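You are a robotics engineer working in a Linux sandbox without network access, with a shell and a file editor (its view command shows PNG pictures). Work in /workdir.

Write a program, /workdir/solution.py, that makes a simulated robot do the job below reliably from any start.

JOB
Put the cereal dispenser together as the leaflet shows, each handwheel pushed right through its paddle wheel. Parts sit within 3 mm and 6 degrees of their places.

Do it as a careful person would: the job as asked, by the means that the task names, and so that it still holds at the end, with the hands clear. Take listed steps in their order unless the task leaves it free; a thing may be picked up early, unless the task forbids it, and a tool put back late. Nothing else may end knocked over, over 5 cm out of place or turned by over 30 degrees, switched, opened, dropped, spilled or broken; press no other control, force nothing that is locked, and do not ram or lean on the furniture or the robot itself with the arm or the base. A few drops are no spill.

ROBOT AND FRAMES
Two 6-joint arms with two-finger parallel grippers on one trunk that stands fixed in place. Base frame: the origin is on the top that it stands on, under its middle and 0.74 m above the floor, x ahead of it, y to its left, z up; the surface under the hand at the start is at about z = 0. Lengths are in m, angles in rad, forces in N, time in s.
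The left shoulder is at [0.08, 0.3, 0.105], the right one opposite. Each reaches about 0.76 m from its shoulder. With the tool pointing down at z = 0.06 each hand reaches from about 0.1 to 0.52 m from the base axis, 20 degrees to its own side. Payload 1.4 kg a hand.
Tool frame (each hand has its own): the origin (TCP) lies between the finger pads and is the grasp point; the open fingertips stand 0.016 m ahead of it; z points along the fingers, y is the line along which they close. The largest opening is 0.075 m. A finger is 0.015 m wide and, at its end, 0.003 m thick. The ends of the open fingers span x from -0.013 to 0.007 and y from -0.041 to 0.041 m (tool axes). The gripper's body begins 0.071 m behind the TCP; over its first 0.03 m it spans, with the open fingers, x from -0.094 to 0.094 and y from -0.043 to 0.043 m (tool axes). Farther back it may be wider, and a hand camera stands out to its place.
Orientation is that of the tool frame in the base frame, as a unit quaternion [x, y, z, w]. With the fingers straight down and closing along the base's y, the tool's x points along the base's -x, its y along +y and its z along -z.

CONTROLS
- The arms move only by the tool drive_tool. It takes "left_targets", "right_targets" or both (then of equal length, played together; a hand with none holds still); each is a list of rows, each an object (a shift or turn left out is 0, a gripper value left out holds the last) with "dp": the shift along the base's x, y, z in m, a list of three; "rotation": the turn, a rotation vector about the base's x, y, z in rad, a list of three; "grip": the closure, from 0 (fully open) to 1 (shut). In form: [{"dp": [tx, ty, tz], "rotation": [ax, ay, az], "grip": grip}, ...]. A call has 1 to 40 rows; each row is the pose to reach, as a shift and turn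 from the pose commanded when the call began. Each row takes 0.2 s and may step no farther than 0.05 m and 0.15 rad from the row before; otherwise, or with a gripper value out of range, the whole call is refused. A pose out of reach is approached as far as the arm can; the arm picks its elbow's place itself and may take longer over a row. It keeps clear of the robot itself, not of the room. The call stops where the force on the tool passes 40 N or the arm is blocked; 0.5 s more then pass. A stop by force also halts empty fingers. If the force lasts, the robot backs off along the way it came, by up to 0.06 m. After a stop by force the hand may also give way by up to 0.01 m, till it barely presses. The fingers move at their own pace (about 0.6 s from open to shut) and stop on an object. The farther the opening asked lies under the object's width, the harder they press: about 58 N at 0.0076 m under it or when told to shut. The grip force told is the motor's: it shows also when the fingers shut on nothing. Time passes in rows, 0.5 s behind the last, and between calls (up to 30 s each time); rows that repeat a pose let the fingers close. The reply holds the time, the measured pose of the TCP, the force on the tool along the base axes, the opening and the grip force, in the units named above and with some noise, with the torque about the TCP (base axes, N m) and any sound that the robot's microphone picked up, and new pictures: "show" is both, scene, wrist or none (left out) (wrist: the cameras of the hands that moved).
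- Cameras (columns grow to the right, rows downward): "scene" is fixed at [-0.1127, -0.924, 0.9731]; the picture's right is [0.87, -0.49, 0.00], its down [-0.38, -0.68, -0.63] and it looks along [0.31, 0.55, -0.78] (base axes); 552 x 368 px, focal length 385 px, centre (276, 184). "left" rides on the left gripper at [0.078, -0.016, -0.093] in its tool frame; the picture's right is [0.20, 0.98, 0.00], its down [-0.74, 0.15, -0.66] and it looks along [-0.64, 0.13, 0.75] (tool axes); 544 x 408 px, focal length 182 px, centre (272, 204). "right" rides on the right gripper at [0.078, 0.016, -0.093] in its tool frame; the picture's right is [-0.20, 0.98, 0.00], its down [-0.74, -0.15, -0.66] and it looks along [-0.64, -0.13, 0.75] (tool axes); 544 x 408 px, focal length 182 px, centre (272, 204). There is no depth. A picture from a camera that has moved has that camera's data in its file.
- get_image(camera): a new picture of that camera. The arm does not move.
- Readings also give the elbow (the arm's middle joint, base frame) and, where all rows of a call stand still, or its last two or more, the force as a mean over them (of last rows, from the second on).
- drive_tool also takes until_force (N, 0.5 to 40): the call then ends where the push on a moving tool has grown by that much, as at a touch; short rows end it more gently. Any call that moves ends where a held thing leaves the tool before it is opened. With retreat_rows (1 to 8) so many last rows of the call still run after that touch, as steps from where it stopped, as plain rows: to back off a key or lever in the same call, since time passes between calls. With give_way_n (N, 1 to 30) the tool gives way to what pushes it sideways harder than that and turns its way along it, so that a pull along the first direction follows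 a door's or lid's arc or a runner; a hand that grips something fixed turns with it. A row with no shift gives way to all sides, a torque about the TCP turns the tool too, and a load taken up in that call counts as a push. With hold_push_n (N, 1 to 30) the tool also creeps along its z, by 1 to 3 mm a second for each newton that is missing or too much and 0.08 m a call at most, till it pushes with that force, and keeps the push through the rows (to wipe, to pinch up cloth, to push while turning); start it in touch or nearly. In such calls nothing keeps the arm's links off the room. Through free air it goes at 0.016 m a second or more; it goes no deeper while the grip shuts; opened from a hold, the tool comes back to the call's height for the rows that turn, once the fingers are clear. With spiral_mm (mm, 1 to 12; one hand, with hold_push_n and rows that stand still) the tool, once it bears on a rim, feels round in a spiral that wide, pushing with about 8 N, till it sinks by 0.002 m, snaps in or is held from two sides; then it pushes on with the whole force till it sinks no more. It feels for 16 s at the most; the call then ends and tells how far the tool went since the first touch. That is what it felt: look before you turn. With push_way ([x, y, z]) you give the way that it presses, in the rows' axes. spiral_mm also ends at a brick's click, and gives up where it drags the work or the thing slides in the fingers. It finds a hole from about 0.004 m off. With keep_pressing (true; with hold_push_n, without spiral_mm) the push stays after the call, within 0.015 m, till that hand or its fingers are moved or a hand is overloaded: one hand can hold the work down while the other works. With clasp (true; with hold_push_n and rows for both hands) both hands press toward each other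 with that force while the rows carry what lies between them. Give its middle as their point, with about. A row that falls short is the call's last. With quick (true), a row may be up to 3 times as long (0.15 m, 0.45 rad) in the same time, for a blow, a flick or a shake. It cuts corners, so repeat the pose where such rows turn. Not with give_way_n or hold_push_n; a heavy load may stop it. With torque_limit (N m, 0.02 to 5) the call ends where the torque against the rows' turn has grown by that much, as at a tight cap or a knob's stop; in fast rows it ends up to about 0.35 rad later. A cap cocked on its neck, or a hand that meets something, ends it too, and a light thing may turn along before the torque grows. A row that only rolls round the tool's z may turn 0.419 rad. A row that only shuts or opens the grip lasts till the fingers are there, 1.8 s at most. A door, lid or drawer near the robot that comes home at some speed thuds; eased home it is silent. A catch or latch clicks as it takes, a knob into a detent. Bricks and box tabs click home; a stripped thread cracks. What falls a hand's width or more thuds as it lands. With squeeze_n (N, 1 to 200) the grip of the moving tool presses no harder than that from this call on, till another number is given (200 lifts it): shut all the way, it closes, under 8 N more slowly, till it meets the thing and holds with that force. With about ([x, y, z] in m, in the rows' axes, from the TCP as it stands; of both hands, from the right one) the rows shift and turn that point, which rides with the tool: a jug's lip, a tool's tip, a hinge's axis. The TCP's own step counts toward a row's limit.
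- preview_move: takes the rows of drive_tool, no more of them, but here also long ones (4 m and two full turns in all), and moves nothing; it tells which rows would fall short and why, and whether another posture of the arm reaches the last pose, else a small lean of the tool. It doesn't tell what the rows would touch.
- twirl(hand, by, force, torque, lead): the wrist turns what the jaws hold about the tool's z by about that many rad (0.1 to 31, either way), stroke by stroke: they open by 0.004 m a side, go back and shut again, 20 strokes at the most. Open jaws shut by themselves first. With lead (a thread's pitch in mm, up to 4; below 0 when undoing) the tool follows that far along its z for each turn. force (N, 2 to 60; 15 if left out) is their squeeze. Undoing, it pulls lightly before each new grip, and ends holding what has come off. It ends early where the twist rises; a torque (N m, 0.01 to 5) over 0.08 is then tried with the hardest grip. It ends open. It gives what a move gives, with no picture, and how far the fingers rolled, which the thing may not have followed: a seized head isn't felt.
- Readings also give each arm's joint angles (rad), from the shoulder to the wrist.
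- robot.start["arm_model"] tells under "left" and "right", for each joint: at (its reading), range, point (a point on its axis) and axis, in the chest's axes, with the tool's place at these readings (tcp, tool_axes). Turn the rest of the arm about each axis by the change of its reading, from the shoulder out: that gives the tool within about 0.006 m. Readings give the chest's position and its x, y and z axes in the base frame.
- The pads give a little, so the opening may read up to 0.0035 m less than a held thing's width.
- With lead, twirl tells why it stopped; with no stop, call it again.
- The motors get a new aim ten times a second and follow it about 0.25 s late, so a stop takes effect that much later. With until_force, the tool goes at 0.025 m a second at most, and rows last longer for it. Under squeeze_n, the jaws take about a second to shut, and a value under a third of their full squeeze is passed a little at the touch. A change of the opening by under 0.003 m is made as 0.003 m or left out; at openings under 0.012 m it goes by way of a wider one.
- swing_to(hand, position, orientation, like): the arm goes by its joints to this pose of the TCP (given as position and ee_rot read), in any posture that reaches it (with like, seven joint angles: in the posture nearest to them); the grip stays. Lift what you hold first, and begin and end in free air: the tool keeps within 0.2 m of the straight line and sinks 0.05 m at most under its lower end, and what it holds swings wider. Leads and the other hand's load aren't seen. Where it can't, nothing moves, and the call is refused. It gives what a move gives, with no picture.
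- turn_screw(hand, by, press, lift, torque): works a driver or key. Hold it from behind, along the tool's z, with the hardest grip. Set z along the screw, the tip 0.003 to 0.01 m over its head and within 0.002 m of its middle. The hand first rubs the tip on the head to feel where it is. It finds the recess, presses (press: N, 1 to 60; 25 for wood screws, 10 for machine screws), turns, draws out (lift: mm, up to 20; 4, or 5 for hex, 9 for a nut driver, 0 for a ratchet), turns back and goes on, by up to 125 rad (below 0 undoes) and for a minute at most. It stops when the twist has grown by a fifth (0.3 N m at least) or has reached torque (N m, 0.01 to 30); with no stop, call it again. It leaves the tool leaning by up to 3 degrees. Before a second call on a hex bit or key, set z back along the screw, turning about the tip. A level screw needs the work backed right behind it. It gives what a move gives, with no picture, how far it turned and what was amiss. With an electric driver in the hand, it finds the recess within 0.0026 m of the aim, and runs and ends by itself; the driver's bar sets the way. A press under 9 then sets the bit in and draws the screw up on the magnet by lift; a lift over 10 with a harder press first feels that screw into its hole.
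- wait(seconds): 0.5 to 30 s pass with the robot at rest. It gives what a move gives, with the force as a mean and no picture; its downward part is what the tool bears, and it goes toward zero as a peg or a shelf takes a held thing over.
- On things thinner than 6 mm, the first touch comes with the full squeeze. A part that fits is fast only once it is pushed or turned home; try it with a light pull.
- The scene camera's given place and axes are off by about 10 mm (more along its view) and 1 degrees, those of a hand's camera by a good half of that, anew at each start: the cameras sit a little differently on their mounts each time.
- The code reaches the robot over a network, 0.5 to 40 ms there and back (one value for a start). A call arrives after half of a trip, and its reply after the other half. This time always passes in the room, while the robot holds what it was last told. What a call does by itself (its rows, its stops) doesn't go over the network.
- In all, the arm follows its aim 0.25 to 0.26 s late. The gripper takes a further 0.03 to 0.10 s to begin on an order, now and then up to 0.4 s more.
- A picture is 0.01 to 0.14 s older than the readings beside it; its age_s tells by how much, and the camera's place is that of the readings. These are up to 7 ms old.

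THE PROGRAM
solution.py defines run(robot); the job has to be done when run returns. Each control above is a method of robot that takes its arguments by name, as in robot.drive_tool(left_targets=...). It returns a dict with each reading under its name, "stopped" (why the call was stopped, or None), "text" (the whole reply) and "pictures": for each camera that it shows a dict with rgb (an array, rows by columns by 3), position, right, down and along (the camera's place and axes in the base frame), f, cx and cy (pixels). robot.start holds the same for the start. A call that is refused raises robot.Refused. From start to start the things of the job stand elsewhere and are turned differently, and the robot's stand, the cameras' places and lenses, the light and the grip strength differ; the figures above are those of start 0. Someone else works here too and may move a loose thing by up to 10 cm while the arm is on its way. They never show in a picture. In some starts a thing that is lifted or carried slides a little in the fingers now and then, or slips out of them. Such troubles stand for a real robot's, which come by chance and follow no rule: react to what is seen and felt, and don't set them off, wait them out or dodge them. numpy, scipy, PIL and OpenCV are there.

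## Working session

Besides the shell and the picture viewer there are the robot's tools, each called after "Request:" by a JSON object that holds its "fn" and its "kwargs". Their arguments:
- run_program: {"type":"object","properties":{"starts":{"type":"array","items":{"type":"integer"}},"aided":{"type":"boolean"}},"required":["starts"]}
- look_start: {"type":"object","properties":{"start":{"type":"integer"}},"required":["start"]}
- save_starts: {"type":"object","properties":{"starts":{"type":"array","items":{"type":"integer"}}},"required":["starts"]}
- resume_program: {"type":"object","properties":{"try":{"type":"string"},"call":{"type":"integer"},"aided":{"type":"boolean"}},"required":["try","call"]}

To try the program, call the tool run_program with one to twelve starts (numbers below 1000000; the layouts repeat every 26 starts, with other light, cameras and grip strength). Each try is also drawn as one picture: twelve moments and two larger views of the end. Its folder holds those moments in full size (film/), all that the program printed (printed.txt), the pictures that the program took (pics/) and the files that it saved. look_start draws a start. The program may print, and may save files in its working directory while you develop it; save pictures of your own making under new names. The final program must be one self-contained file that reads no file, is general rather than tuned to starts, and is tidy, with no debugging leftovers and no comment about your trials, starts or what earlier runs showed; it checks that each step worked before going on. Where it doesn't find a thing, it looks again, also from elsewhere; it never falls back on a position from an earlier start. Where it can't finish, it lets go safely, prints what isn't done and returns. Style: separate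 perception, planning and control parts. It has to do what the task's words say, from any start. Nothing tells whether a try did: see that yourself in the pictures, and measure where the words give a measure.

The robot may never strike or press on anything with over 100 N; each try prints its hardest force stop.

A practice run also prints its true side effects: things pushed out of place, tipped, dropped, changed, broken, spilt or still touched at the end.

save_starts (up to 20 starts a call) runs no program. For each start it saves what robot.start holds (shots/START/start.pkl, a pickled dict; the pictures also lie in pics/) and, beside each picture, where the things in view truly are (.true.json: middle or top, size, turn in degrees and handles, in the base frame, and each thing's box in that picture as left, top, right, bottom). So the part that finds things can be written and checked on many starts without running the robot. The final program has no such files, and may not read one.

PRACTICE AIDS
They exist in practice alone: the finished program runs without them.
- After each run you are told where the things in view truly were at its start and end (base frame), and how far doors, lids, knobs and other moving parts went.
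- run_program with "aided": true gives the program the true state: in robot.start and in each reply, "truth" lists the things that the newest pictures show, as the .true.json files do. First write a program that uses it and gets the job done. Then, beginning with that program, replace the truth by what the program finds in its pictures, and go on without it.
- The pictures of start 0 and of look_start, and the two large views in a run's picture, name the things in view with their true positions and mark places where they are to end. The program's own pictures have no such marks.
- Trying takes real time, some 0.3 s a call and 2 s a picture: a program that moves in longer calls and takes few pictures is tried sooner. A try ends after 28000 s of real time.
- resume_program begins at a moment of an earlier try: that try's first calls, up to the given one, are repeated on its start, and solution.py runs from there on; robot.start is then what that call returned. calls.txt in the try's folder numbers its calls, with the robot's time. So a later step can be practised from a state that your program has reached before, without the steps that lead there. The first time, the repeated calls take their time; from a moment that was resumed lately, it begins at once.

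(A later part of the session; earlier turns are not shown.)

```bash
cd /workdir; cat src/d_parts.py src/f_world.py
```

```text
# ======================================================================================
# The parts: how they look, lie and may be held
# ======================================================================================

def turns(rotate, count):
    return turned(rotate(np.arange(count) * 2 * np.pi / count))


class Grasp:
    """The tool's pose in a part's axes, with the width gripped and the opening to come in with."""

    def __init__(self, pose, width, opening, cost=0.0):
        self.pose, self.width, self.opening, self.cost = pose, width, opening, cost

    def release(self):
        return min(self.opening, self.width + 13 * MM)


def pinches(spot, depth, width, opening, leans, best_lean=0, cost=0.0):
    """Grasps that close along the spot's y, with the fingertips that far below it, at each lean."""
    tip = np.array([(6, 0, 16), (-3, 0, 16), (-11, 0, 11), (-29, 0, -11), (-65, 0, -51)])
    found = []
    for lean in leans:
        rotation = rot_y(-lean * DEG) @ FINGERS_DOWN
        height = -depth - (tip @ rotation.T)[:, 2].min()
        back = -(rotation @ [-1, 0, 16 - min(depth / 2, 8)])[0]
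        found.append(Grasp(spot @ at(back, 0, height, rotation), width * MM, opening * MM, cost + ((lean - best_lean) / 40) ** 2))
    return found


class Kind:
    """What alike parts share.

    Lies are the poses in which such a part rests on the table, and marks are spots of a known colour.
    The fingers may come at it slanted sideways by one of the slants; it then tips up as they close.
    """

    def __init__(self, shape, symmetries, lies, grasps, marks=None, slants=(0,), squeeze=200):
        self.shape, self.symmetries, self.lies, self.grasps = shape, symmetries, lies, grasps
        self.slants, self.squeeze, self.skin = np.array(slants) * DEG, squeeze, shape.skin()
        corners = shape.triangles.reshape(-1, 3)
        self.middle = (corners.min(0) + corners.max(0)) / 2
        self.radius = norm(corners - self.middle).max()
        self.marks = marks or [(shape.colour, self.middle)]


ACROSS = turned(rot_z(np.pi / 2))
WINDOW_X, PIN_X, HOLE_Z = 60, 128, 51


def stand_kind():
    s = Shape("steel")
    s.block(139.7, 62.1, 3.7, 16, bevel=2.8)
    s.keep_clear(140, 62, 0, 20)
    for side in (-1, 1):
        s.block(8.6, 29, 16, 109.4, at(side * PIN_X), caps=(0, 1), unseen=(0,), bevel=0.8)
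        s.loft([(circle(4.9, 12), 109.4), (circle(4.9, 12), 130)], at(side * PIN_X), caps=(0, 1), round_sides=True,
               unseen=(0,), bevel=2)
        s.block(89.4, 1.35, 16, 19.8, at(0, side * 43), caps=(0, 1))
        s.block(1.35, 29.4, 16, 19.8, at(side * 103), caps=(0, 1))
        s.block(27.9, 6.3, 5.1, 16.15, at(side * WINDOW_X, -56), colour="green" if side > 0 else "orange")
        s.keep_clear(8.5, 28.5, 18, 110, side * PIN_X)
        s.keep_clear(5, 5, 110, 130, side * PIN_X)
    grasps = [g for side in (-1, 1) for turn in turns(rot_z, 2)
              for g in pinches(at(side * PIN_X, 0, 109.5) @ ACROSS @ turn, 40, 16.4, 45, (-20, 0, 20))]
    marks = [("orange", np.array([-WINDOW_X, -56, 16]) * MM), ("green", np.array([WINDOW_X, -56, 16]) * MM)]
    return Kind(s, turns(rot_z, 1), [at()], grasps, marks)


def tray_kind():
    s = Shape("black")
    outer, inner = square(100.2, 40.2, 7.2), square(97.3, 37.3, 4.3)
    s.loft([(outer, 0), (outer, 20), (inner, 20), (inner, 2.5)], round_sides=True, soft=(0, 1, 2), unseen=(3,), bevel=(7, 0, 0, 0))
    s.keep_clear(100, 40, 0, 2.5)
    s.keep_walls_clear(100, 40, 2.5, 20)
    grasps = [g for turn in turns(rot_z, 2) for x in (0, -15, 15, -45, 45)
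              for g in pinches(at(x, 38.8, 20) @ turn, 14, 2.5, 30, range(-40, 41, 10), 0, (x / 30) ** 2)]
    grasps += [g for turn in turns(rot_z, 2)
               for g in pinches(at(98.5, 0, 20) @ ACROSS @ turn, 14, 2.5, 30, range(-30, 41, 10), 0, 1.5)]
    return Kind(s, turns(rot_z, 2), [at()], grasps, slants=(0, -8, 8, -16, 16))


def bridge_kind():
    s = Shape("black")
    edge = [(-140, -22), (-96, -22), (-96, -36), (-24, -36), (-24, -18), (24, -18), (24, -36), (96, -36), (96, -22), (140, -22)]
    outline = np.array(edge + [(-x, -y) for x, y in edge])
    s.loft([(outline, -5.8), (outline, 5.8)], solid=False)
    for facing in (-1, 1):
        s.plate(24, 18, 6 * facing, facing=facing)
        for side in (-1, 1):
            s.plate(22, 22, 6 * facing, at(side * 118), facing)
            s.mark(circle(5.5, 12), at(side * PIN_X, 0, 6 * facing, rot_x((1 - facing) * np.pi / 2)))
            for bar in (-1, 1):
                s.plate(36, 6.9, 6 * facing, at(side * WINDOW_X, bar * 29.1), facing)
                s.plate(6.9, 22.2, 6 * facing, at(side * WINDOW_X + bar * 29.1), facing)
    for side in (-1, 1):
        s.loft([(square(22.2, 22.2), 5.8), (square(22.2, 22.2), -5.8)], at(side * WINDOW_X), caps=(1, -1), solid=False)
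        s.keep_clear(36, 36, -6, 6, side * WINDOW_X)
        s.keep_clear(22, 22, -6, 6, side * 118)
    s.keep_clear(24, 18, -6, 6)
    symmetries = np.concatenate([turns(rot_z, 2), turns(rot_z, 2) @ turned(rot_x(np.pi))])
    return Kind(s, symmetries, [at(z=6)], pinches(at(z=6), 10.5, 36, 58, range(-30, 31, 10), -10),
                slants=(0, -6, 6, -12, 12))


def chute_kind():
    s = Shape("white")
    outer, inner, spout, bore = square(29, 29, 3.7), square(25.9, 25.9, 0.5), square(20.4, 20.4, 1), square(17.5, 17.5, 0.5)
    s.loft([(spout, 0), (spout, 16), (outer, 16), (outer, 66), (inner, 66), (inner, 26), (bore, 16), (bore, 0)],
           caps=(0, 0), round_sides=True, unseen=(1, 5, 6))
    for side in (-1, 1):
        s.mark(circle(4.5, 12), at(0, side * 29, HOLE_Z, rot_x(-side * np.pi / 2)))
    s.keep_walls_clear(29, 29, 16, 66)
    s.keep_clear(21, 21, 0, 16)
    grasps = [g for turn in turns(rot_z, 4)[:2] for g in pinches(at(z=66) @ turn, 22, 58, 75, range(-30, 41, 10), 5)]
    return Kind(s, turns(rot_z, 2), [at()], grasps)


def paddle_kind():
    s = Shape("red")
    s.loft([(circle(7.3, 12), -25.3), (circle(7.3, 12), 25.3)], ALONG_Y, round_sides=True)
    for turn in turns(rot_z, 6):
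        s.block(6.75, 1.1, -19.25, 19.25, ALONG_Y @ turn @ at(14.05))
    for side in (-1, 1):
        s.mark(circle(4.4, 12), at(0, side * 25.3, 0, rot_x(-side * np.pi / 2)))
    s.keep_clear(12, 25, -19, 19)
    s.keep_clear(21, 19, -3, 3)
    symmetries = np.concatenate([turns(rot_y, 6), turns(rot_y, 6) @ turned(rot_z(np.pi))])
    return Kind(s, symmetries, [at(z=18.7)], pinches(at(z=18.5) @ ACROSS, 11, 22.7, 40, range(-20, 31, 10), 0))


def handwheel_kind(colour):
    s = Shape(colour)
    s.loft([(circle(14.8), -42.5), (circle(17.3), -40), (circle(17.3), -23.7), (circle(14.8), -21.2)], ALONG_Y,
           round_sides=True, soft=(0, 1, 2, 3))
    s.loft([(circle(4.1, 12), -21.2), (circle(4.1, 12), 39.5), (circle(2.5, 12), 42.5)], ALONG_Y,
           round_sides=True, soft=(1, 2), unseen=(0,), colour="white")
    s.keep_clear(15, 11, -15, 15, 0, -32)
    s.keep_clear(4, 32, -4, 4, 0, 10.5)
    grasps = [g for turn in turns(rot_z, 2)
              for g in pinches(at(0, -34, 5) @ ACROSS @ turn, 11, 34.6, 56, range(-30, 51, 10), 0)]
    return Kind(s, turns(rot_y, 24), [at(z=17.3)], grasps, [(colour, np.array([0, -32, 0]) * MM)])


def hopper_kind():
    s = Shape("haze", clear=True)
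    s.loft([(square(24.4, 24.4), 0), (square(24.4, 24.4), 11.6), (square(46.6, 46.6), 39.3), (square(46.6, 46.6), 130),
            (square(45.3, 45.3), 130)], caps=(0, 0))
    s.keep_walls_clear(47.5, 47.5, 30, 130)
    s.keep_clear(28, 28, 0, 30)
    grasps = [g for turn in turns(rot_z, 2) for g in pinches(at(0, 46, 130) @ turn, 24, 2, 30, range(-50, 51, 10), 20)]
    return Kind(s, turns(rot_z, 4), [at()], grasps)


def lid_kind(colour):
    s = Shape(colour)
    s.block(43, 43, 0, 7, unseen=(1,))
    s.block(48.3, 48.3, 7, 9.4)
    s.loft([(circle(9.9), 9.4), (circle(9.9), 31)], caps=(0, 1), round_sides=True)
    s.keep_clear(48.5, 48.5, 0, 10)
    s.keep_clear(9, 9, 10, 32)
    grasps = [g for turn in turns(rot_z, 24)[:6] for g in pinches(at(z=31) @ turn, 18, 20, 48, range(-50, 51, 10), 20)]
    return Kind(s, turns(rot_z, 4), [at()], grasps, [(colour, np.array([0, 0, 11]) * MM)])


def finger_shape(hand, opening):
    """The fingers as their camera sees them; the carriage and the body only hide."""
    s, half = Shape("finger"), opening / MM / 2
    for side in (-1, 1):
        root = -67 if side == -SIDES[hand] else -61.5
        rings = [(np.array([(6, 0.3), (6, thick), (6 - wide, thick), (6 - wide, hollow)]) + [0, half], z)
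                 for z, wide, thick, hollow in ((root, 85, 23.3, 3.2), (-50.5, 71, 23.8, 3.2), (-10.6, 35.4, 7.3, 0.8),
                                                (11, 16.7, 3.3, 0), (16, 8.9, 2.4, -0.2))]
        s.loft([((ring * [1, side])[::side], z) for ring, z in rings], round_sides=True, soft=(4,), unseen=(0, 1, 2, 3))
    count = len(s.edges)
    s.block(8, 20, -80, -60.5, at(-2, -SIDES[hand] * (half - 17)))
    s.block(20, 14, -80, -60, at(-70, SIDES[hand] * (half + 10)))
    s.block(47, 49, -100, -70, at(-44))
    s.edges, s.outline_only = s.edges[:count], s.outline_only[:count]
    return s


# ======================================================================================
# Perception: what is believed about the arms, the cameras and the parts (a Kalman filter)
# ======================================================================================

class Belief:
    """The joint covariance of the errors of everything that is estimated."""

    def __init__(self):
        self.covariance, self.members = np.zeros((0, 0)), []

    def enrol(self, member, deviations):
        start = len(self.covariance)
        self.covariance = np.pad(self.covariance, (0, len(deviations)))
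        self.members.append(member)
        slots = slice(start, len(self.covariance))
        self.covariance[slots, slots] = np.diag(deviations ** 2)
        return slots

    def change(self, slots, mapping, added):
        self.covariance[slots] = mapping @ self.covariance[slots]
        self.covariance[:, slots] = self.covariance[:, slots] @ mapping.T
        self.covariance[slots, slots] += added

    def doubt(self, twists, floor):
        return twists @ self.covariance @ twists.T + np.diag(floor ** 2)

    def learn(self, twists, fit, floor):
        weights, pull = fit.likelihood()
        gain = self.covariance @ twists.T @ np.linalg.inv(np.eye(6) + weights @ self.doubt(twists, floor))
        self.covariance -= gain @ weights @ twists @ self.covariance
        self.covariance = (self.covariance + self.covariance.T) / 2
        change = gain @ pull
        for member in self.members:
            member.correct(change[member.slots])


class Node:
    """A pose that is estimated relative to its parent, or to the robot's base if it has none."""

    def __init__(self, belief, parent, local, deviations):
        self.belief, self.parent, self.local = belief, parent, local
        self.slots = belief.enrol(self, deviations)

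    def pose(self):
        return self.local if self.parent is None else self.parent.pose() @ self.local

    def twists(self):
        """The twist of this pose, in its own axes, for each of the belief's errors."""
        if self.parent is None:
            out = np.zeros((6, len(self.belief.covariance)))
        else:
            out = adjoint(inverse(self.local)) @ self.parent.twists()
        out[:, self.slots] += np.eye(6)
        return out

    def correct(self, change):
        self.local = nudged(self.local, change)

    def looseness(self, deviations):
        """The covariance of a doubt given in the parent's axes; what a tool holds turns about the fingers."""
        back = inverse(self.local)
        root = adjoint(back if isinstance(self.parent, Tool) else turned(back[:3, :3])) * deviations
        return root @ root.T

    def loosen(self, deviations, kept=1.0):
        self.belief.change(self.slots, kept * np.eye(6), self.looseness(deviations))

    def put(self, parent, local, deviations):
        self.parent, self.local = parent, local
        self.loosen(deviations, kept=0.0)


class Tool:
    """Where a tool truly is: its joints read wrong by a fixed part and by one that changes with posture."""

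    FIXED = np.array([1.5, 1.5, 1.5, 1.8, 1.8, 2.5]) * DEG
    CHANGING = np.array([0.2, 0.3, 0.3, 0.35, 0.35, 0.35]) * DEG

    def __init__(self, belief, hand, q, opening):
        self.belief, self.hand, self.q, self.opening = belief, hand, q, opening
        self.errors = np.zeros(12)
        self.slots = belief.enrol(self, np.r_[self.FIXED, self.CHANGING])

    def misreading(self):
        return self.errors[:6] + self.errors[6:]

    def joints(self):
        return self.q + self.misreading()

    def pose(self):
        return tool_pose(self.hand, self.joints())

    def twists(self):
        out = np.zeros((6, len(self.belief.covariance)))
        out[:, self.slots] = np.tile(jacobian(self.hand, self.joints(), self.pose()), 2)
        return out

    def correct(self, change):
        self.errors += change

    def moved(self, q, opening):
        kept = np.exp(-min(0.02, 4 * norm(q - self.q)) - norm(q - self.q) / 1.2)
        self.errors[6:] *= kept
        changing = slice(self.slots.start + 6, self.slots.stop)
        self.belief.change(changing, kept * np.eye(6), np.diag(self.CHANGING ** 2 * (1 - kept ** 2)))
        self.q, self.opening = q, opening


class Part(Node):
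    """A part of the dispenser. Its parent is the tool that holds it or the part that it sits on."""

    def __init__(self, belief, name, kind):
        super().__init__(belief, None, at(), np.zeros(6))
        self.name, self.kind, self.known = name, kind, False
        self.misses = self.sightings = self.credit = self.holes_seen = 0

    def held(self):
        return isinstance(self.parent, Tool)

    def middle(self):
        return carry(self.pose(), self.kind.middle)

    def lay(self, pose, shift, turn):
        """Believes the part to lie on the table, within that many millimetres and degrees."""
        self.put(None, pose, spread((shift, shift, 0.3), (0.3, 0.3, turn)))
        self.known, self.misses = True, 0

    def relabel(self, pose, wanted):
        """Takes that one of its alike orientations which brings the pose nearest to the wanted one."""
        self.turn_axes(self.kind.symmetries[np.argmin(angle_between(pose @ self.kind.symmetries, wanted))])

    def turn_axes(self, turn):
        self.local = self.local @ turn
        self.belief.change(self.slots, adjoint(inverse(turn)), 0.0)

    def overlaps(self, other):
        points = carry(inverse(other.pose()) @ self.pose(), self.kind.skin)
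        low, high = other.kind.skin.min(0) + 4 * MM, other.kind.skin.max(0) - 4 * MM
        return np.mean(np.all((points > low - [0, 0, 0.01]) & (points < high), 1)) > 0.12


def joints_read(reply, hand):
    """The posture as the motors read it; the tool's pose tells it more steadily than the joints' angles."""
    return joints_for(hand, frame(reply[hand + "_position"], Rotation.from_quat(reply[hand + "_ee_rot"]).as_matrix()))


SPARE_HOPPERS = 2


class World:
    """Everything that is believed. At first it has room for more hoppers than there are, as they are easily mistaken."""

    def __init__(self, start):
        self.belief = Belief()
        self.tools = {hand: Tool(self.belief, hand, joints_read(start, hand), start[hand + "_finger_gap"]) for hand in SIDES}
        self.cameras = {"scene": Node(self.belief, None, View(start["pictures"]["scene"]).told_pose, spread((9, 9, 15), 1.0))}
        for hand, tool in self.tools.items():
            mount = inverse(tool.pose()) @ View(start["pictures"][hand]).told_pose
            self.cameras[hand] = Node(self.belief, tool, mount, spread((4.5, 4.5, 7), 0.55))
        chute, paddle, hopper = chute_kind(), paddle_kind(), hopper_kind()
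        kinds = [("stand", stand_kind()), ("tray", tray_kind()), ("bridge", bridge_kind())]
        for colour in ("orange", "green"):
            kinds += [("chute", chute), ("paddle wheel", paddle), ("hopper", hopper),
                      (colour + " handwheel", handwheel_kind(colour)), (colour + " lid", lid_kind(colour))]
        self.parts = [Part(self.belief, name, kind) for name, kind in kinds + SPARE_HOPPERS * [("hopper", hopper)]]
        self.rests = []

    def note(self, reply):
        for hand, tool in self.tools.items():
            tool.moved(joints_read(reply, hand), reply[hand + "_finger_gap"])

    def named(self, name):
        return [part for part in self.parts if part.name == name]

    def known(self):
        return [part for part in self.parts if part.known]

    def best_hoppers(self):
        return sorted(self.named("hopper"), key=lambda part: -part.credit * part.known)[:2]

    def drop_spares(self):
        self.parts = [part for part in self.parts if part.name != "hopper" or part in self.best_hoppers()]

    def missing(self):
        """The parts whose places are not known for sure."""
        parts = [part for part in self.parts if part.name != "hopper"] + self.best_hoppers()
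        return [part for part in parts if not part.known or part.sightings < 1 + part.kind.shape.clear]

    def layout(self):
        return {part: part.pose() for part in self.known() if not part.held()}
```

```bash
cd /workdir; cat src/g_sight.py src/j_room.py
```

```text
# ======================================================================================
# Perception: following and finding the parts in a picture
# ======================================================================================

TABLE_LOW, TABLE_HIGH = np.array([-0.06, -0.95]), np.array([0.6, 0.47])
LEAFLET_X, LEAFLET_Y = 0.47, -0.25
FIT_FLOOR, FINGER_FLOOR = spread(0.2, 0.12), spread(0.5, 1.0)
STRAYS = {"held": [spread((3, 0.5, 3), (1.5, 5, 1.5)), spread((7, 1, 7), (4, 14, 4))],
          "lying": [spread((3, 3, 0.3), (0.3, 0.3, 3)), spread((10, 10, 0.3), (0.3, 0.3, 10))],
          "seated": [spread(2, 3), spread(6, 8)]}
ENOUGH_SUPPORT = {"haze": 0.3, "steel": 0.33}


def open_table(spots):
    """Whether places on the table are clear of the robot's trunk and of where the leaflet stands."""
    behind = (spots[..., 0] > LEAFLET_X) & (spots[..., 1] > LEAFLET_Y)
    return np.all((spots > TABLE_LOW) & (spots < TABLE_HIGH), -1) & (norm(spots) > 0.07) & ~behind


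def convincing(fit, strictness=1.0):
    enough = ENOUGH_SUPPORT.get(fit.shape.colour, 0.33) * strictness
    return fit.size >= 14 and fit.support >= enough


class Sight:
    """One picture, from the scene camera or a hand's."""

    def __init__(self, world, name, picture):
        self.world, self.name, self.view, self.camera = world, name, View(picture), world.cameras[name]
        self.tool = world.tools.get(name)
        self.fits = {}

    def seen(self, pose):
        return inverse(self.camera.pose()) @ pose

    def calibrate_mount(self):
        """Learns from the fingers' outline how the camera sits on its gripper; it is least sure along its view."""
        believed, fingers = self.camera.local, finger_shape(self.name, self.tool.opening)
        held = [Screen(part.kind.shape, self.seen(part.pose())) for part in self.world.known() if part.parent is self.tool]
        deviation = np.sqrt(np.diag(self.world.belief.covariance)[self.camera.slots][2])
        tries = []
        for depth in (0, -1.8, 1.8) if deviation > 3 * MM else (0,):
            self.camera.local = believed @ frame(depth * deviation * UP)
            twists = self.tool.twists() - adjoint(self.camera.local) @ self.camera.twists()
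            doubt = self.world.belief.doubt(twists, FINGER_FLOOR)
            tries.append((Fit(self.view, fingers, inverse(self.camera.local), doubt, held), self.camera.local, twists))
        fit, local, twists = max(tries, key=lambda entry: entry[0].evidence)
        self.camera.local = local if convincing(fit, 1.3) else believed
        if convincing(fit, 1.3):
            self.world.belief.learn(twists, fit, FINGER_FLOOR)
        return fit

    def mask_robot(self):
        view = self.view
        depths = np.full(view.cover.shape, 9.0, np.float32)
        for hand, tool in self.world.tools.items():
            centres, radii = arm_balls(hand, tool.joints(), tool.opening)
            first = len(radii) - len(LINK_RADII) if hand == self.name else 0
            for centre, radius in zip(carry(self.seen(at()), centres[first:]), radii[first:] + 6 * MM):
                if centre[2] > 1.3 * radius:
                    size = view.f * radius * norm(centre) / centre[2] ** 2
                    cv2.circle(depths, np.round(view.pixels(centre)).astype(int), int(size) + 1, centre[2], -1)
        if self.tool:
            gripper = np.zeros(depths.shape, np.uint8)
            view.paint(gripper, carry(inverse(self.camera.local), finger_shape(self.name, self.tool.opening).triangles), 1)
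            depths[cv2.dilate(gripper, np.ones((3, 3), np.uint8)) > 0] = 0
        view.cover_with(depths)

    def in_view(self, part):
        """Roughly how many pixels across the part looks, or 0 if it is out of the picture."""
        middle = carry(self.seen(part.pose()), part.kind.middle)
        slack = np.arcsin(min(part.kind.radius / norm(middle), 1))
        inside = np.all(np.arctan2(np.abs(middle[:2]), middle[2]) < np.arctan(self.view.size / 2 / self.view.f) + slack)
        return 2 * self.view.f * slack * inside

    def screens(self, part):
        mine = carry(self.seen(part.pose()), part.kind.middle)
        found = []
        for other in self.world.known():
            pose = self.seen(other.pose())
            middle = carry(pose, other.kind.middle)
            gap = norm(unit(middle) - unit(mine)) - other.kind.radius / norm(middle) - part.kind.radius / norm(mine)
            if other is not part and not other.kind.shape.clear and gap < 0.1:
                found.append(Screen(other.kind.shape, pose))
        return found

    def errors(self, part):
        """The twist of a part against the camera for each of the belief's errors."""
        return part.twists() - adjoint(inverse(self.seen(part.pose()))) @ self.camera.twists()

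    def fit(self, part, stray=np.zeros(6), aligned=False):
        doubt = self.world.belief.doubt(self.errors(part), FIT_FLOOR) + part.looseness(stray)
        return Fit(self.view, part.kind.shape, self.seen(part.pose()), doubt, self.screens(part), aligned)

    def learn(self, part, fit):
        self.world.belief.learn(self.errors(part), fit, FIT_FLOOR)
        self.fits[part], part.misses = fit, 0
        part.sightings += 1
        part.credit += fit.evidence
        if part.name == "chute" and part.parent is None:
            self.check_holes(part)

    def check_holes(self, chute):
        """A chute looks alike from all four sides but for the holes in two of its walls."""
        pose = self.seen(chute.pose())
        screens = [Screen(chute.kind.shape, pose)] + self.screens(chute)
        for k, turn in enumerate(turns(rot_z, 4)):
            for face in (25.8, 29.1):
                spots = carry(pose @ turn, np.array([(x, face, HOLE_Z) for x in (0, -10, 10)]) * MM)
                pixels = self.view.pixels(np.r_[spots, carry(pose @ turn, np.array([(0, face, HOLE_Z + 10)]) * MM)])
                area = abs(np.linalg.det(pixels[2:] - pixels[0]))
                if area > 25 and self.view.shows(spots).all() and not any(screen.hides(spots).any() for screen in screens):
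                    shades = self.view.sample(self.view.logs, pixels[:3])
                    contrast = min(norm(shades[0] - shades[1]), norm(shades[0] - shades[2]))
                    chute.holes_seen += (-1) ** k * (ramp(contrast, 0.04, 0.2) - 0.4) * min(area / 100, 2)
        if chute.holes_seen < 0:
            chute.turn_axes(ACROSS)
            chute.holes_seen *= -1

    def follow(self, part, watched):
        """Corrects the belief by where the part shows. A watched one, or one that fits badly, may have moved."""
        fit = self.fit(part)
        plain = fit.size > 40 and fit.contour.share_seen > 0.45
        if watched or (plain and not convincing(fit, 1.15)):
            for stray in STRAYS["held" if part.held() else "lying" if part.parent is None else "seated"]:
                moved = self.fit(part, stray)
                if convincing(moved, 1.15) and moved.evidence > max(fit.evidence, 0) * 1.12 + 3:
                    part.loosen(stray)
                    fit = self.fit(part)
        if convincing(fit):
            self.learn(part, fit)
        elif plain:
            part.misses += 1
            part.credit -= 0.2 * fit.size
        return fit

    def unexplained(self, colour, part):
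        """The pixels of this colour that belong to neither the robot nor another known part."""
        taken = (self.view.cover < 0.25).astype(np.uint8)
        for other in self.world.known():
            if other is not part and other in self.fits and (other.kind is part.kind or not other.kind.shape.clear):
                self.view.paint(taken, carry(self.seen(other.pose()), other.kind.shape.triangles), 1)
        taken = cv2.dilate(taken, np.ones((5, 5), np.uint8))
        return (self.view.colours[colour] > 0.5) & (taken == 0) & (self.view.cover > 8)

    def on_table(self, pixels, height):
        pose = self.camera.pose()
        rays = self.view.rays(pixels) @ pose[:3, :3].T
        return pose[:3, 3] + rays * ((height - pose[2, 3]) / np.minimum(rays[..., 2:], -1e-3))

    def seeds(self, part, colour, height):
        """Places at that height over the table where a patch of the colour shows."""
        mask = self.unexplained(colour, part)
        spots = self.on_table(np.c_[columns, rows], height)[:, :2]
        mask[rows, columns] = open_table(spots)
        scale = lambda spot: self.view.f / carry(self.seen(at()), spot)[..., 2].clip(0.05)
        if colour == "haze":
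            grid = np.mgrid[0.08:0.57:0.045, -0.8:0.35:0.045, height:1:9].reshape(3, -1).T
            grid = grid[self.view.shows(carry(self.seen(at()), grid)) & (scale(grid) > 270) & open_table(grid[:, :2])]
            pixels = self.view.pixels(carry(self.seen(at()), grid))
            if not len(grid):
                return []
            filled = self.view.sample(cv2.blur(mask.astype(np.float32), (21, 21)), pixels)
            return [grid[k] for k in np.argsort(-filled)[:24] if filled[k] > 0.25]
        _, _, stats, centres = cv2.connectedComponentsWithStats(mask.astype(np.uint8))
        spots = self.on_table(centres[1:], height)
        areas = stats[1:, cv2.CC_STAT_AREA] / scale(spots) ** 2
        fitting = (areas > 1e-4) & (areas < 6 * part.kind.radius ** 2) & (stats[1:, cv2.CC_STAT_AREA] > 15)
        return [spots[k] for k in np.argsort(-areas) if fitting[k]][:6]

    def guesses(self, part, lies):
        """Poses in which the part might lie by the patches of its colour, the likeliest first."""
        kind, ranked = part.kind, []
        step = np.clip(0.012 / kind.radius, 6 * DEG, 20 * DEG)
        for lie in lies:
            spun = lie @ kind.symmetries @ inverse(lie)
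            period = 2 * np.pi / np.sum(spun[:, 2, 2] > 0.999)
            for colour, mark in kind.marks:
                mark = carry(lie, mark)
                for seed in self.seeds(part, colour, mark[2]):
                    distance = carry(self.seen(at()), seed)[2]
                    shifts = shift_grid(np.clip(self.view.f * min(0.5 * kind.radius, 0.03) / distance, 5, 40), 9)
                    best = (0.0, None)
                    for yaw in np.arange(0, period - 1e-6, step):
                        pose = frame(seed - rot_z(yaw) @ mark, rot_z(yaw)) @ lie
                        contour = Contour(self.view, kind.shape, self.seen(pose), [], 50)
                        if contour.share_seen > 0.3 and len(contour.points) > 10:
                            scores = contour.likeness(shifts) / np.sqrt(contour.length.sum())
                            if scores.max() > best[0]:
                                pixel = self.view.pixels(carry(self.seen(at()), seed)) + shifts[scores.argmax()]
                                best = (scores.max(), shifted(pose, self.on_table(pixel, mark[2]) - seed))
                    if best[1] is not None:
                        ranked.append(best)
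        return [pose for _, pose in sorted(ranked, key=lambda guess: -guess[0])]

    def find(self, part, lies):
        """Looks all over the picture for a part that is not where it was believed to be."""
        best, before = None, (part.parent, part.local, part.known, part.misses, self.world.belief.covariance.copy())
        others = [other for other in self.world.known() if other is not part and not other.held() and not other.misses]
        for guess in self.guesses(part, lies)[:2 + len(lies)]:
            part.lay(guess, 8, 6)
            if not any(part.overlaps(other) or other.overlaps(part) for other in others):
                fit = self.fit(part, aligned=True)
                likely = convincing(fit, 1.2) and fit.contour.share_seen > 0.3
                if likely and open_table((self.camera.pose() @ fit.pose)[:2, 3]) and (best is None or fit.evidence > best[0].evidence):
                    best = (fit, guess)
        part.parent, part.local, part.known, part.misses, self.world.belief.covariance = before
        if best:
            part.lay(best[1], 100, 30)
            part.sightings = part.credit = part.holes_seen = 0
            self.learn(part, best[0])
        return best is not None


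class Eyes:
    """Takes pictures and keeps the belief about the parts up to date."""

    def __init__(self, robot, world):
        self.robot, self.world, self.views = robot, world, {}

    def would_show(self, hand, tool, parts):
        """How much of these parts' edges a hand's camera would see, past what it holds, from a tool pose."""
        mount = self.world.cameras[hand].local
        held = [Screen(p.kind.shape, inverse(mount) @ p.local) for p in self.world.known()
                if p.parent is self.world.tools[hand] and not p.kind.shape.clear]
        return sum(Contour(self.views[hand], p.kind.shape, inverse(tool @ mount) @ p.pose(), held, 40).length.sum() for p in parts)

    def look(self, camera, watched=()):
        return self.study(camera, self.robot.get_image(camera=camera)["pictures"][camera], watched)

    def study(self, camera, picture, watched=()):
        sight = Sight(self.world, camera, picture)
        if sight.tool:
            sight.calibrate_mount()
        sight.mask_robot()
        self.views[camera] = sight.view
        faint = lambda part: part.kind.shape.colour in ENOUGH_SUPPORT
        for part in sorted(self.world.known(), key=lambda part: (part in watched, faint(part), -sight.in_view(part))):
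            if sight.in_view(part) > 15 and (sight.tool or not part.kind.shape.clear):
                sight.follow(part, part in watched)
        absent = set()
        for part in sorted(self.world.parts, key=lambda part: (faint(part), not part.known)):
            astray = part.known and part.misses and part.parent is None and part not in sight.fits
            if (astray or not part.known) and (sight.tool or not part.kind.shape.clear):
                if part.kind in absent or not sight.find(part, part.kind.lies[:1]):
                    absent.add(part.kind)
                    part.known &= part.misses < 2
        return sight


# ======================================================================================
# Planning: keeping clear of the room
# ======================================================================================

FIXTURES = [(at(0, 0, 55), (48, 48, 55)), (at(-45, 0, 250), (45, 30, 150)),
            (at(60, 300, 10), (36, 100, 10)), (at(60, -300, 10), (36, 100, 10)),
            (at(470, 100, 0, rot_y(25 * DEG)) @ at(50, 0, 150), (50, 350, 150))]
FAR_ENOUGH, FINGER_TRUST = 0.06, 6 * MM
LEVERS = np.array([0.5, 0.5, 0.4, 0.3, 0.25, 0.15])


class Room:
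    """Boxes around the fixtures, the parts of a layout and the arm that rests."""

    def __init__(self, layout, extras):
        boxes = [(pose, np.array(half) * MM, None) for pose, half in FIXTURES + extras]
        boxes += [(pose @ frame(centre), half, part) for part, pose in layout.items() for centre, half in part.kind.shape.boxes]
        poses, self.halves, self.owners = (np.array(column) for column in zip(*boxes))
        self.centres, self.axes = poses[:, :3, 3], poses[:, :3, :3]
        self.reach = (np.abs(self.axes) @ self.halves[..., None])[..., 0] + FAR_ENOUGH

    def gaps(self, points, trusted=()):
        """Each point's distance from the nearest box; the trusted parts count as a little farther off."""
        flat = points.reshape(-1, 3)
        near = np.all((self.centres + self.reach > flat.min(0)) & (self.centres - self.reach < flat.max(0)), 1)
        axes = self.axes[near].transpose(2, 0, 1)
        local = axes.astype(np.float32) @ flat.T.astype(np.float32) - np.sum(axes * self.centres[near], 2, np.float32)[..., None]
        outside = np.maximum(np.abs(local) - self.halves[near].T[..., None].astype(np.float32), 0)
        distances = np.sqrt(np.sum(outside * outside, 0))
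        distances[[owner in trusted for owner in self.owners[near]]] += FINGER_TRUST
        return distances.min(0, initial=1.0).reshape(points.shape[:-1])

    def floor_gaps(self, points, below=0.14, cell=4 * MM):
        """Each point's distance, as seen from above, from the boxes that begin below that height."""
        free = np.ones(np.ceil((TABLE_HIGH - TABLE_LOW) / cell).astype(int)[::-1], np.uint8)
        signs = np.stack(np.meshgrid(*3 * [(-1, 1)]), -1).reshape(-1, 3)
        for centre, axes, half in zip(self.centres, self.axes, self.halves):
            corners = centre + signs * half @ axes.T
            if corners[:, 2].min() < below:
                cv2.fillConvexPoly(free, cv2.convexHull(np.round((corners[:, :2] - TABLE_LOW) / cell).astype(np.int32)), 0)
        gaps = cv2.distanceTransform(np.pad(free[1:-1, 1:-1], 1), cv2.DIST_L2, 5) * cell
        cells = np.clip(np.round((points[..., :2] - TABLE_LOW) / cell).astype(int), 0, np.array(free.shape[::-1]) - 1)
        return gaps[cells[..., 1], cells[..., 0]]


class Body:
    """An arm in a room, with its opening and the points of what it carries, in the tool's axes."""

    def __init__(self, hand, room, opening, load=np.zeros((0, 3))):
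        self.hand, self.room = hand, room
        self.balls = np.concatenate([gripper_balls(hand, opening), np.c_[load, np.full(len(load), 2 * MM)]])

    def clearance(self, q, trusted=None):
        """The least gap to the room and to the arm itself. Fingers may come near the trusted parts and the table."""
        points, axes, tool = arm_chain(self.hand, q)
        hand, radii, links = carry(tool, self.balls[:, :3]), self.balls[:, 3], link_centres(points, axes)
        fingers, rest = hand[:, :FINGER_COUNT], hand[:, FINGER_COUNT:]
        credit = 0.0 if trusted is None else FINGER_TRUST
        own = np.concatenate([points[:, :1], points[:, :1] - 0.055 * UP, links[:, :5]], 1)
        gaps = [np.minimum(self.room.gaps(fingers, trusted or ()), fingers[..., 2] + credit) - radii[:FINGER_COUNT],
                np.minimum(self.room.gaps(rest), rest[..., 2]) - radii[FINGER_COUNT:],
                self.room.gaps(links) - LINK_RADII,
                (norm(hand[:, :, None] - own[:, None]) - np.r_[0.048, 0.045, LINK_RADII[:5]]).min(2) - radii]
        return np.minimum(np.concatenate(gaps, 1).min(1), FAR_ENOUGH)


def posture(hand, azimuth, radius, height, pitch):
    """Joint angles that put the tool that far from the shoulder's axis and over the table, leaning outward."""
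    pose = frame(arm_root(hand) * [1, 1, 0], rot_z(azimuth)) @ frame(np.stack([radius, 0 * radius, height], -1), rot_y(-pitch) @ FINGERS_DOWN)
    return joints_for(hand, pose)


def arm_boxes(hand, q):
    """Boxes, as (pose, half sizes in millimetres), around an arm."""
    points, axes, tool = arm_chain(hand, q)
    boxes = [(frame(centre), 3 * [radius / MM]) for centre, radius in zip(link_centres(points, axes), LINK_RADII)]
    return boxes + [(frame(arm_root(hand) - 0.03 * UP), (48, 48, 78)), (tool @ at(6, 0, -115), (103, 50, 50)),
                    (tool @ at(-30, 0, -26), (45, 50, 42))]


def between(start, end, spacing):
    shares = np.linspace(0, 1, int(np.abs(end - start) @ LEVERS / spacing) + 2)
    return start + shares[:, None] * (end - start)


class Route:
    """Finds a way between two postures, over postures near each end and travelling postures in between."""

    def __init__(self, body, start, goal):
        self.body, self.ends = body, np.array([start, goal])
        self.end_gaps, tools = body.clearance(self.ends), tool_pose(body.hand, self.ends)
        nearby = [shifted(tool, height * way) for tool in tools for way in (UP, -tool[:3, 2])
                  for height in (0.015, 0.03, 0.05, 0.08, 0.11)]
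        random = np.random.default_rng(0)
        for tool in tools:
            sizes = random.uniform(0.1, 1, (130, 1))
            shifts = sizes * (0.13 * UP + 0.05 * random.normal(size=(130, 3)))
            twists = Rotation.from_rotvec(sizes * 0.25 * random.normal(size=(130, 3))).as_matrix()
            nearby += list(frame(tool[:3, 3] + shifts, twists @ tool[:3, :3]))
        radius, height, pitch = np.meshgrid(np.arange(0.13, 0.42, 0.07), np.arange(0.07, 0.45, 0.06), np.arange(0, 61, 20) * DEG)
        levels = posture(body.hand, 0.0, radius.ravel(), height.ravel(), pitch.ravel())
        nodes, groups = [joints_for(body.hand, np.array(nearby))], [-1 - np.arange(len(nearby))]
        for heading in self.ends[:, 0]:
            for roll in self.ends[:, 5]:
                nodes.append(np.c_[np.full(len(levels), heading), levels[:, 1:5], np.full(len(levels), roll)])
                groups.append(np.arange(len(levels)))
        usable = joint_room(np.concatenate(nodes)) > 0.06
        self.nodes, self.groups = np.concatenate(nodes)[usable], np.concatenate(groups)[usable]

    def slack(self, q, margin):
        """The clearance beyond the margin, which shrinks toward the two ends."""
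        travel = np.abs(q[:, None] - self.ends) @ LEVERS
        return self.body.clearance(q) - np.minimum((self.end_gaps - 3 * MM + 0.06 * travel).min(1), margin)

    def passable(self, a, b, margin):
        q = between(a, b, 0.015)
        return all(len(part) == 0 or self.slack(part, margin).min() >= 0 for part in (q[2::4], q))

    def search(self, margin, patience=120):
        clear = self.slack(self.nodes, margin) >= 0
        nodes, groups = np.concatenate([self.ends, self.nodes[clear]]), np.r_[-1000, -1001, self.groups[clear]]
        places = tool_pose(self.body.hand, nodes)[:, :3, 3]
        lengths = norm((nodes[:, None] - nodes) * LEVERS) + norm(places[:, None] - places)
        linked = (np.argsort(np.argsort(lengths, 1), 1) < 12) | (groups[:, None] == groups)
        lengths, checked = (lengths + 0.01) * (linked | linked.T), set()
        for _ in range(patience):
            before = dijkstra(csr_matrix(lengths), indices=1, return_predecessors=True)[1]
            if before[0] < 0:
                break
            path = [0]
            while path[-1] != 1:
                path.append(before[path[-1]])
            failed = [(a, b) for a, b in zip(path, path[1:])
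                      if (a, b) not in checked and not self.passable(nodes[a], nodes[b], margin)]
            if not failed:
                return self.shortened(list(nodes[path]), margin)
            checked.update(zip(path, path[1:]))
            for a, b in failed:
                lengths[a, b] = lengths[b, a] = 0
        return None

    def shortened(self, path, margin):
        for k in range(len(path) - 2):
            for skip in range(len(path) - 1, k + 1, -1):
                if self.passable(path[k], path[skip], margin):
                    del path[k + 1:skip]
                    break

    def find(self):
        for margin in (0.028, 0.018, 0.01):
            path = self.ends if self.passable(*self.ends, margin) else self.search(margin)
            if path is not None:
                return path
        return None
```

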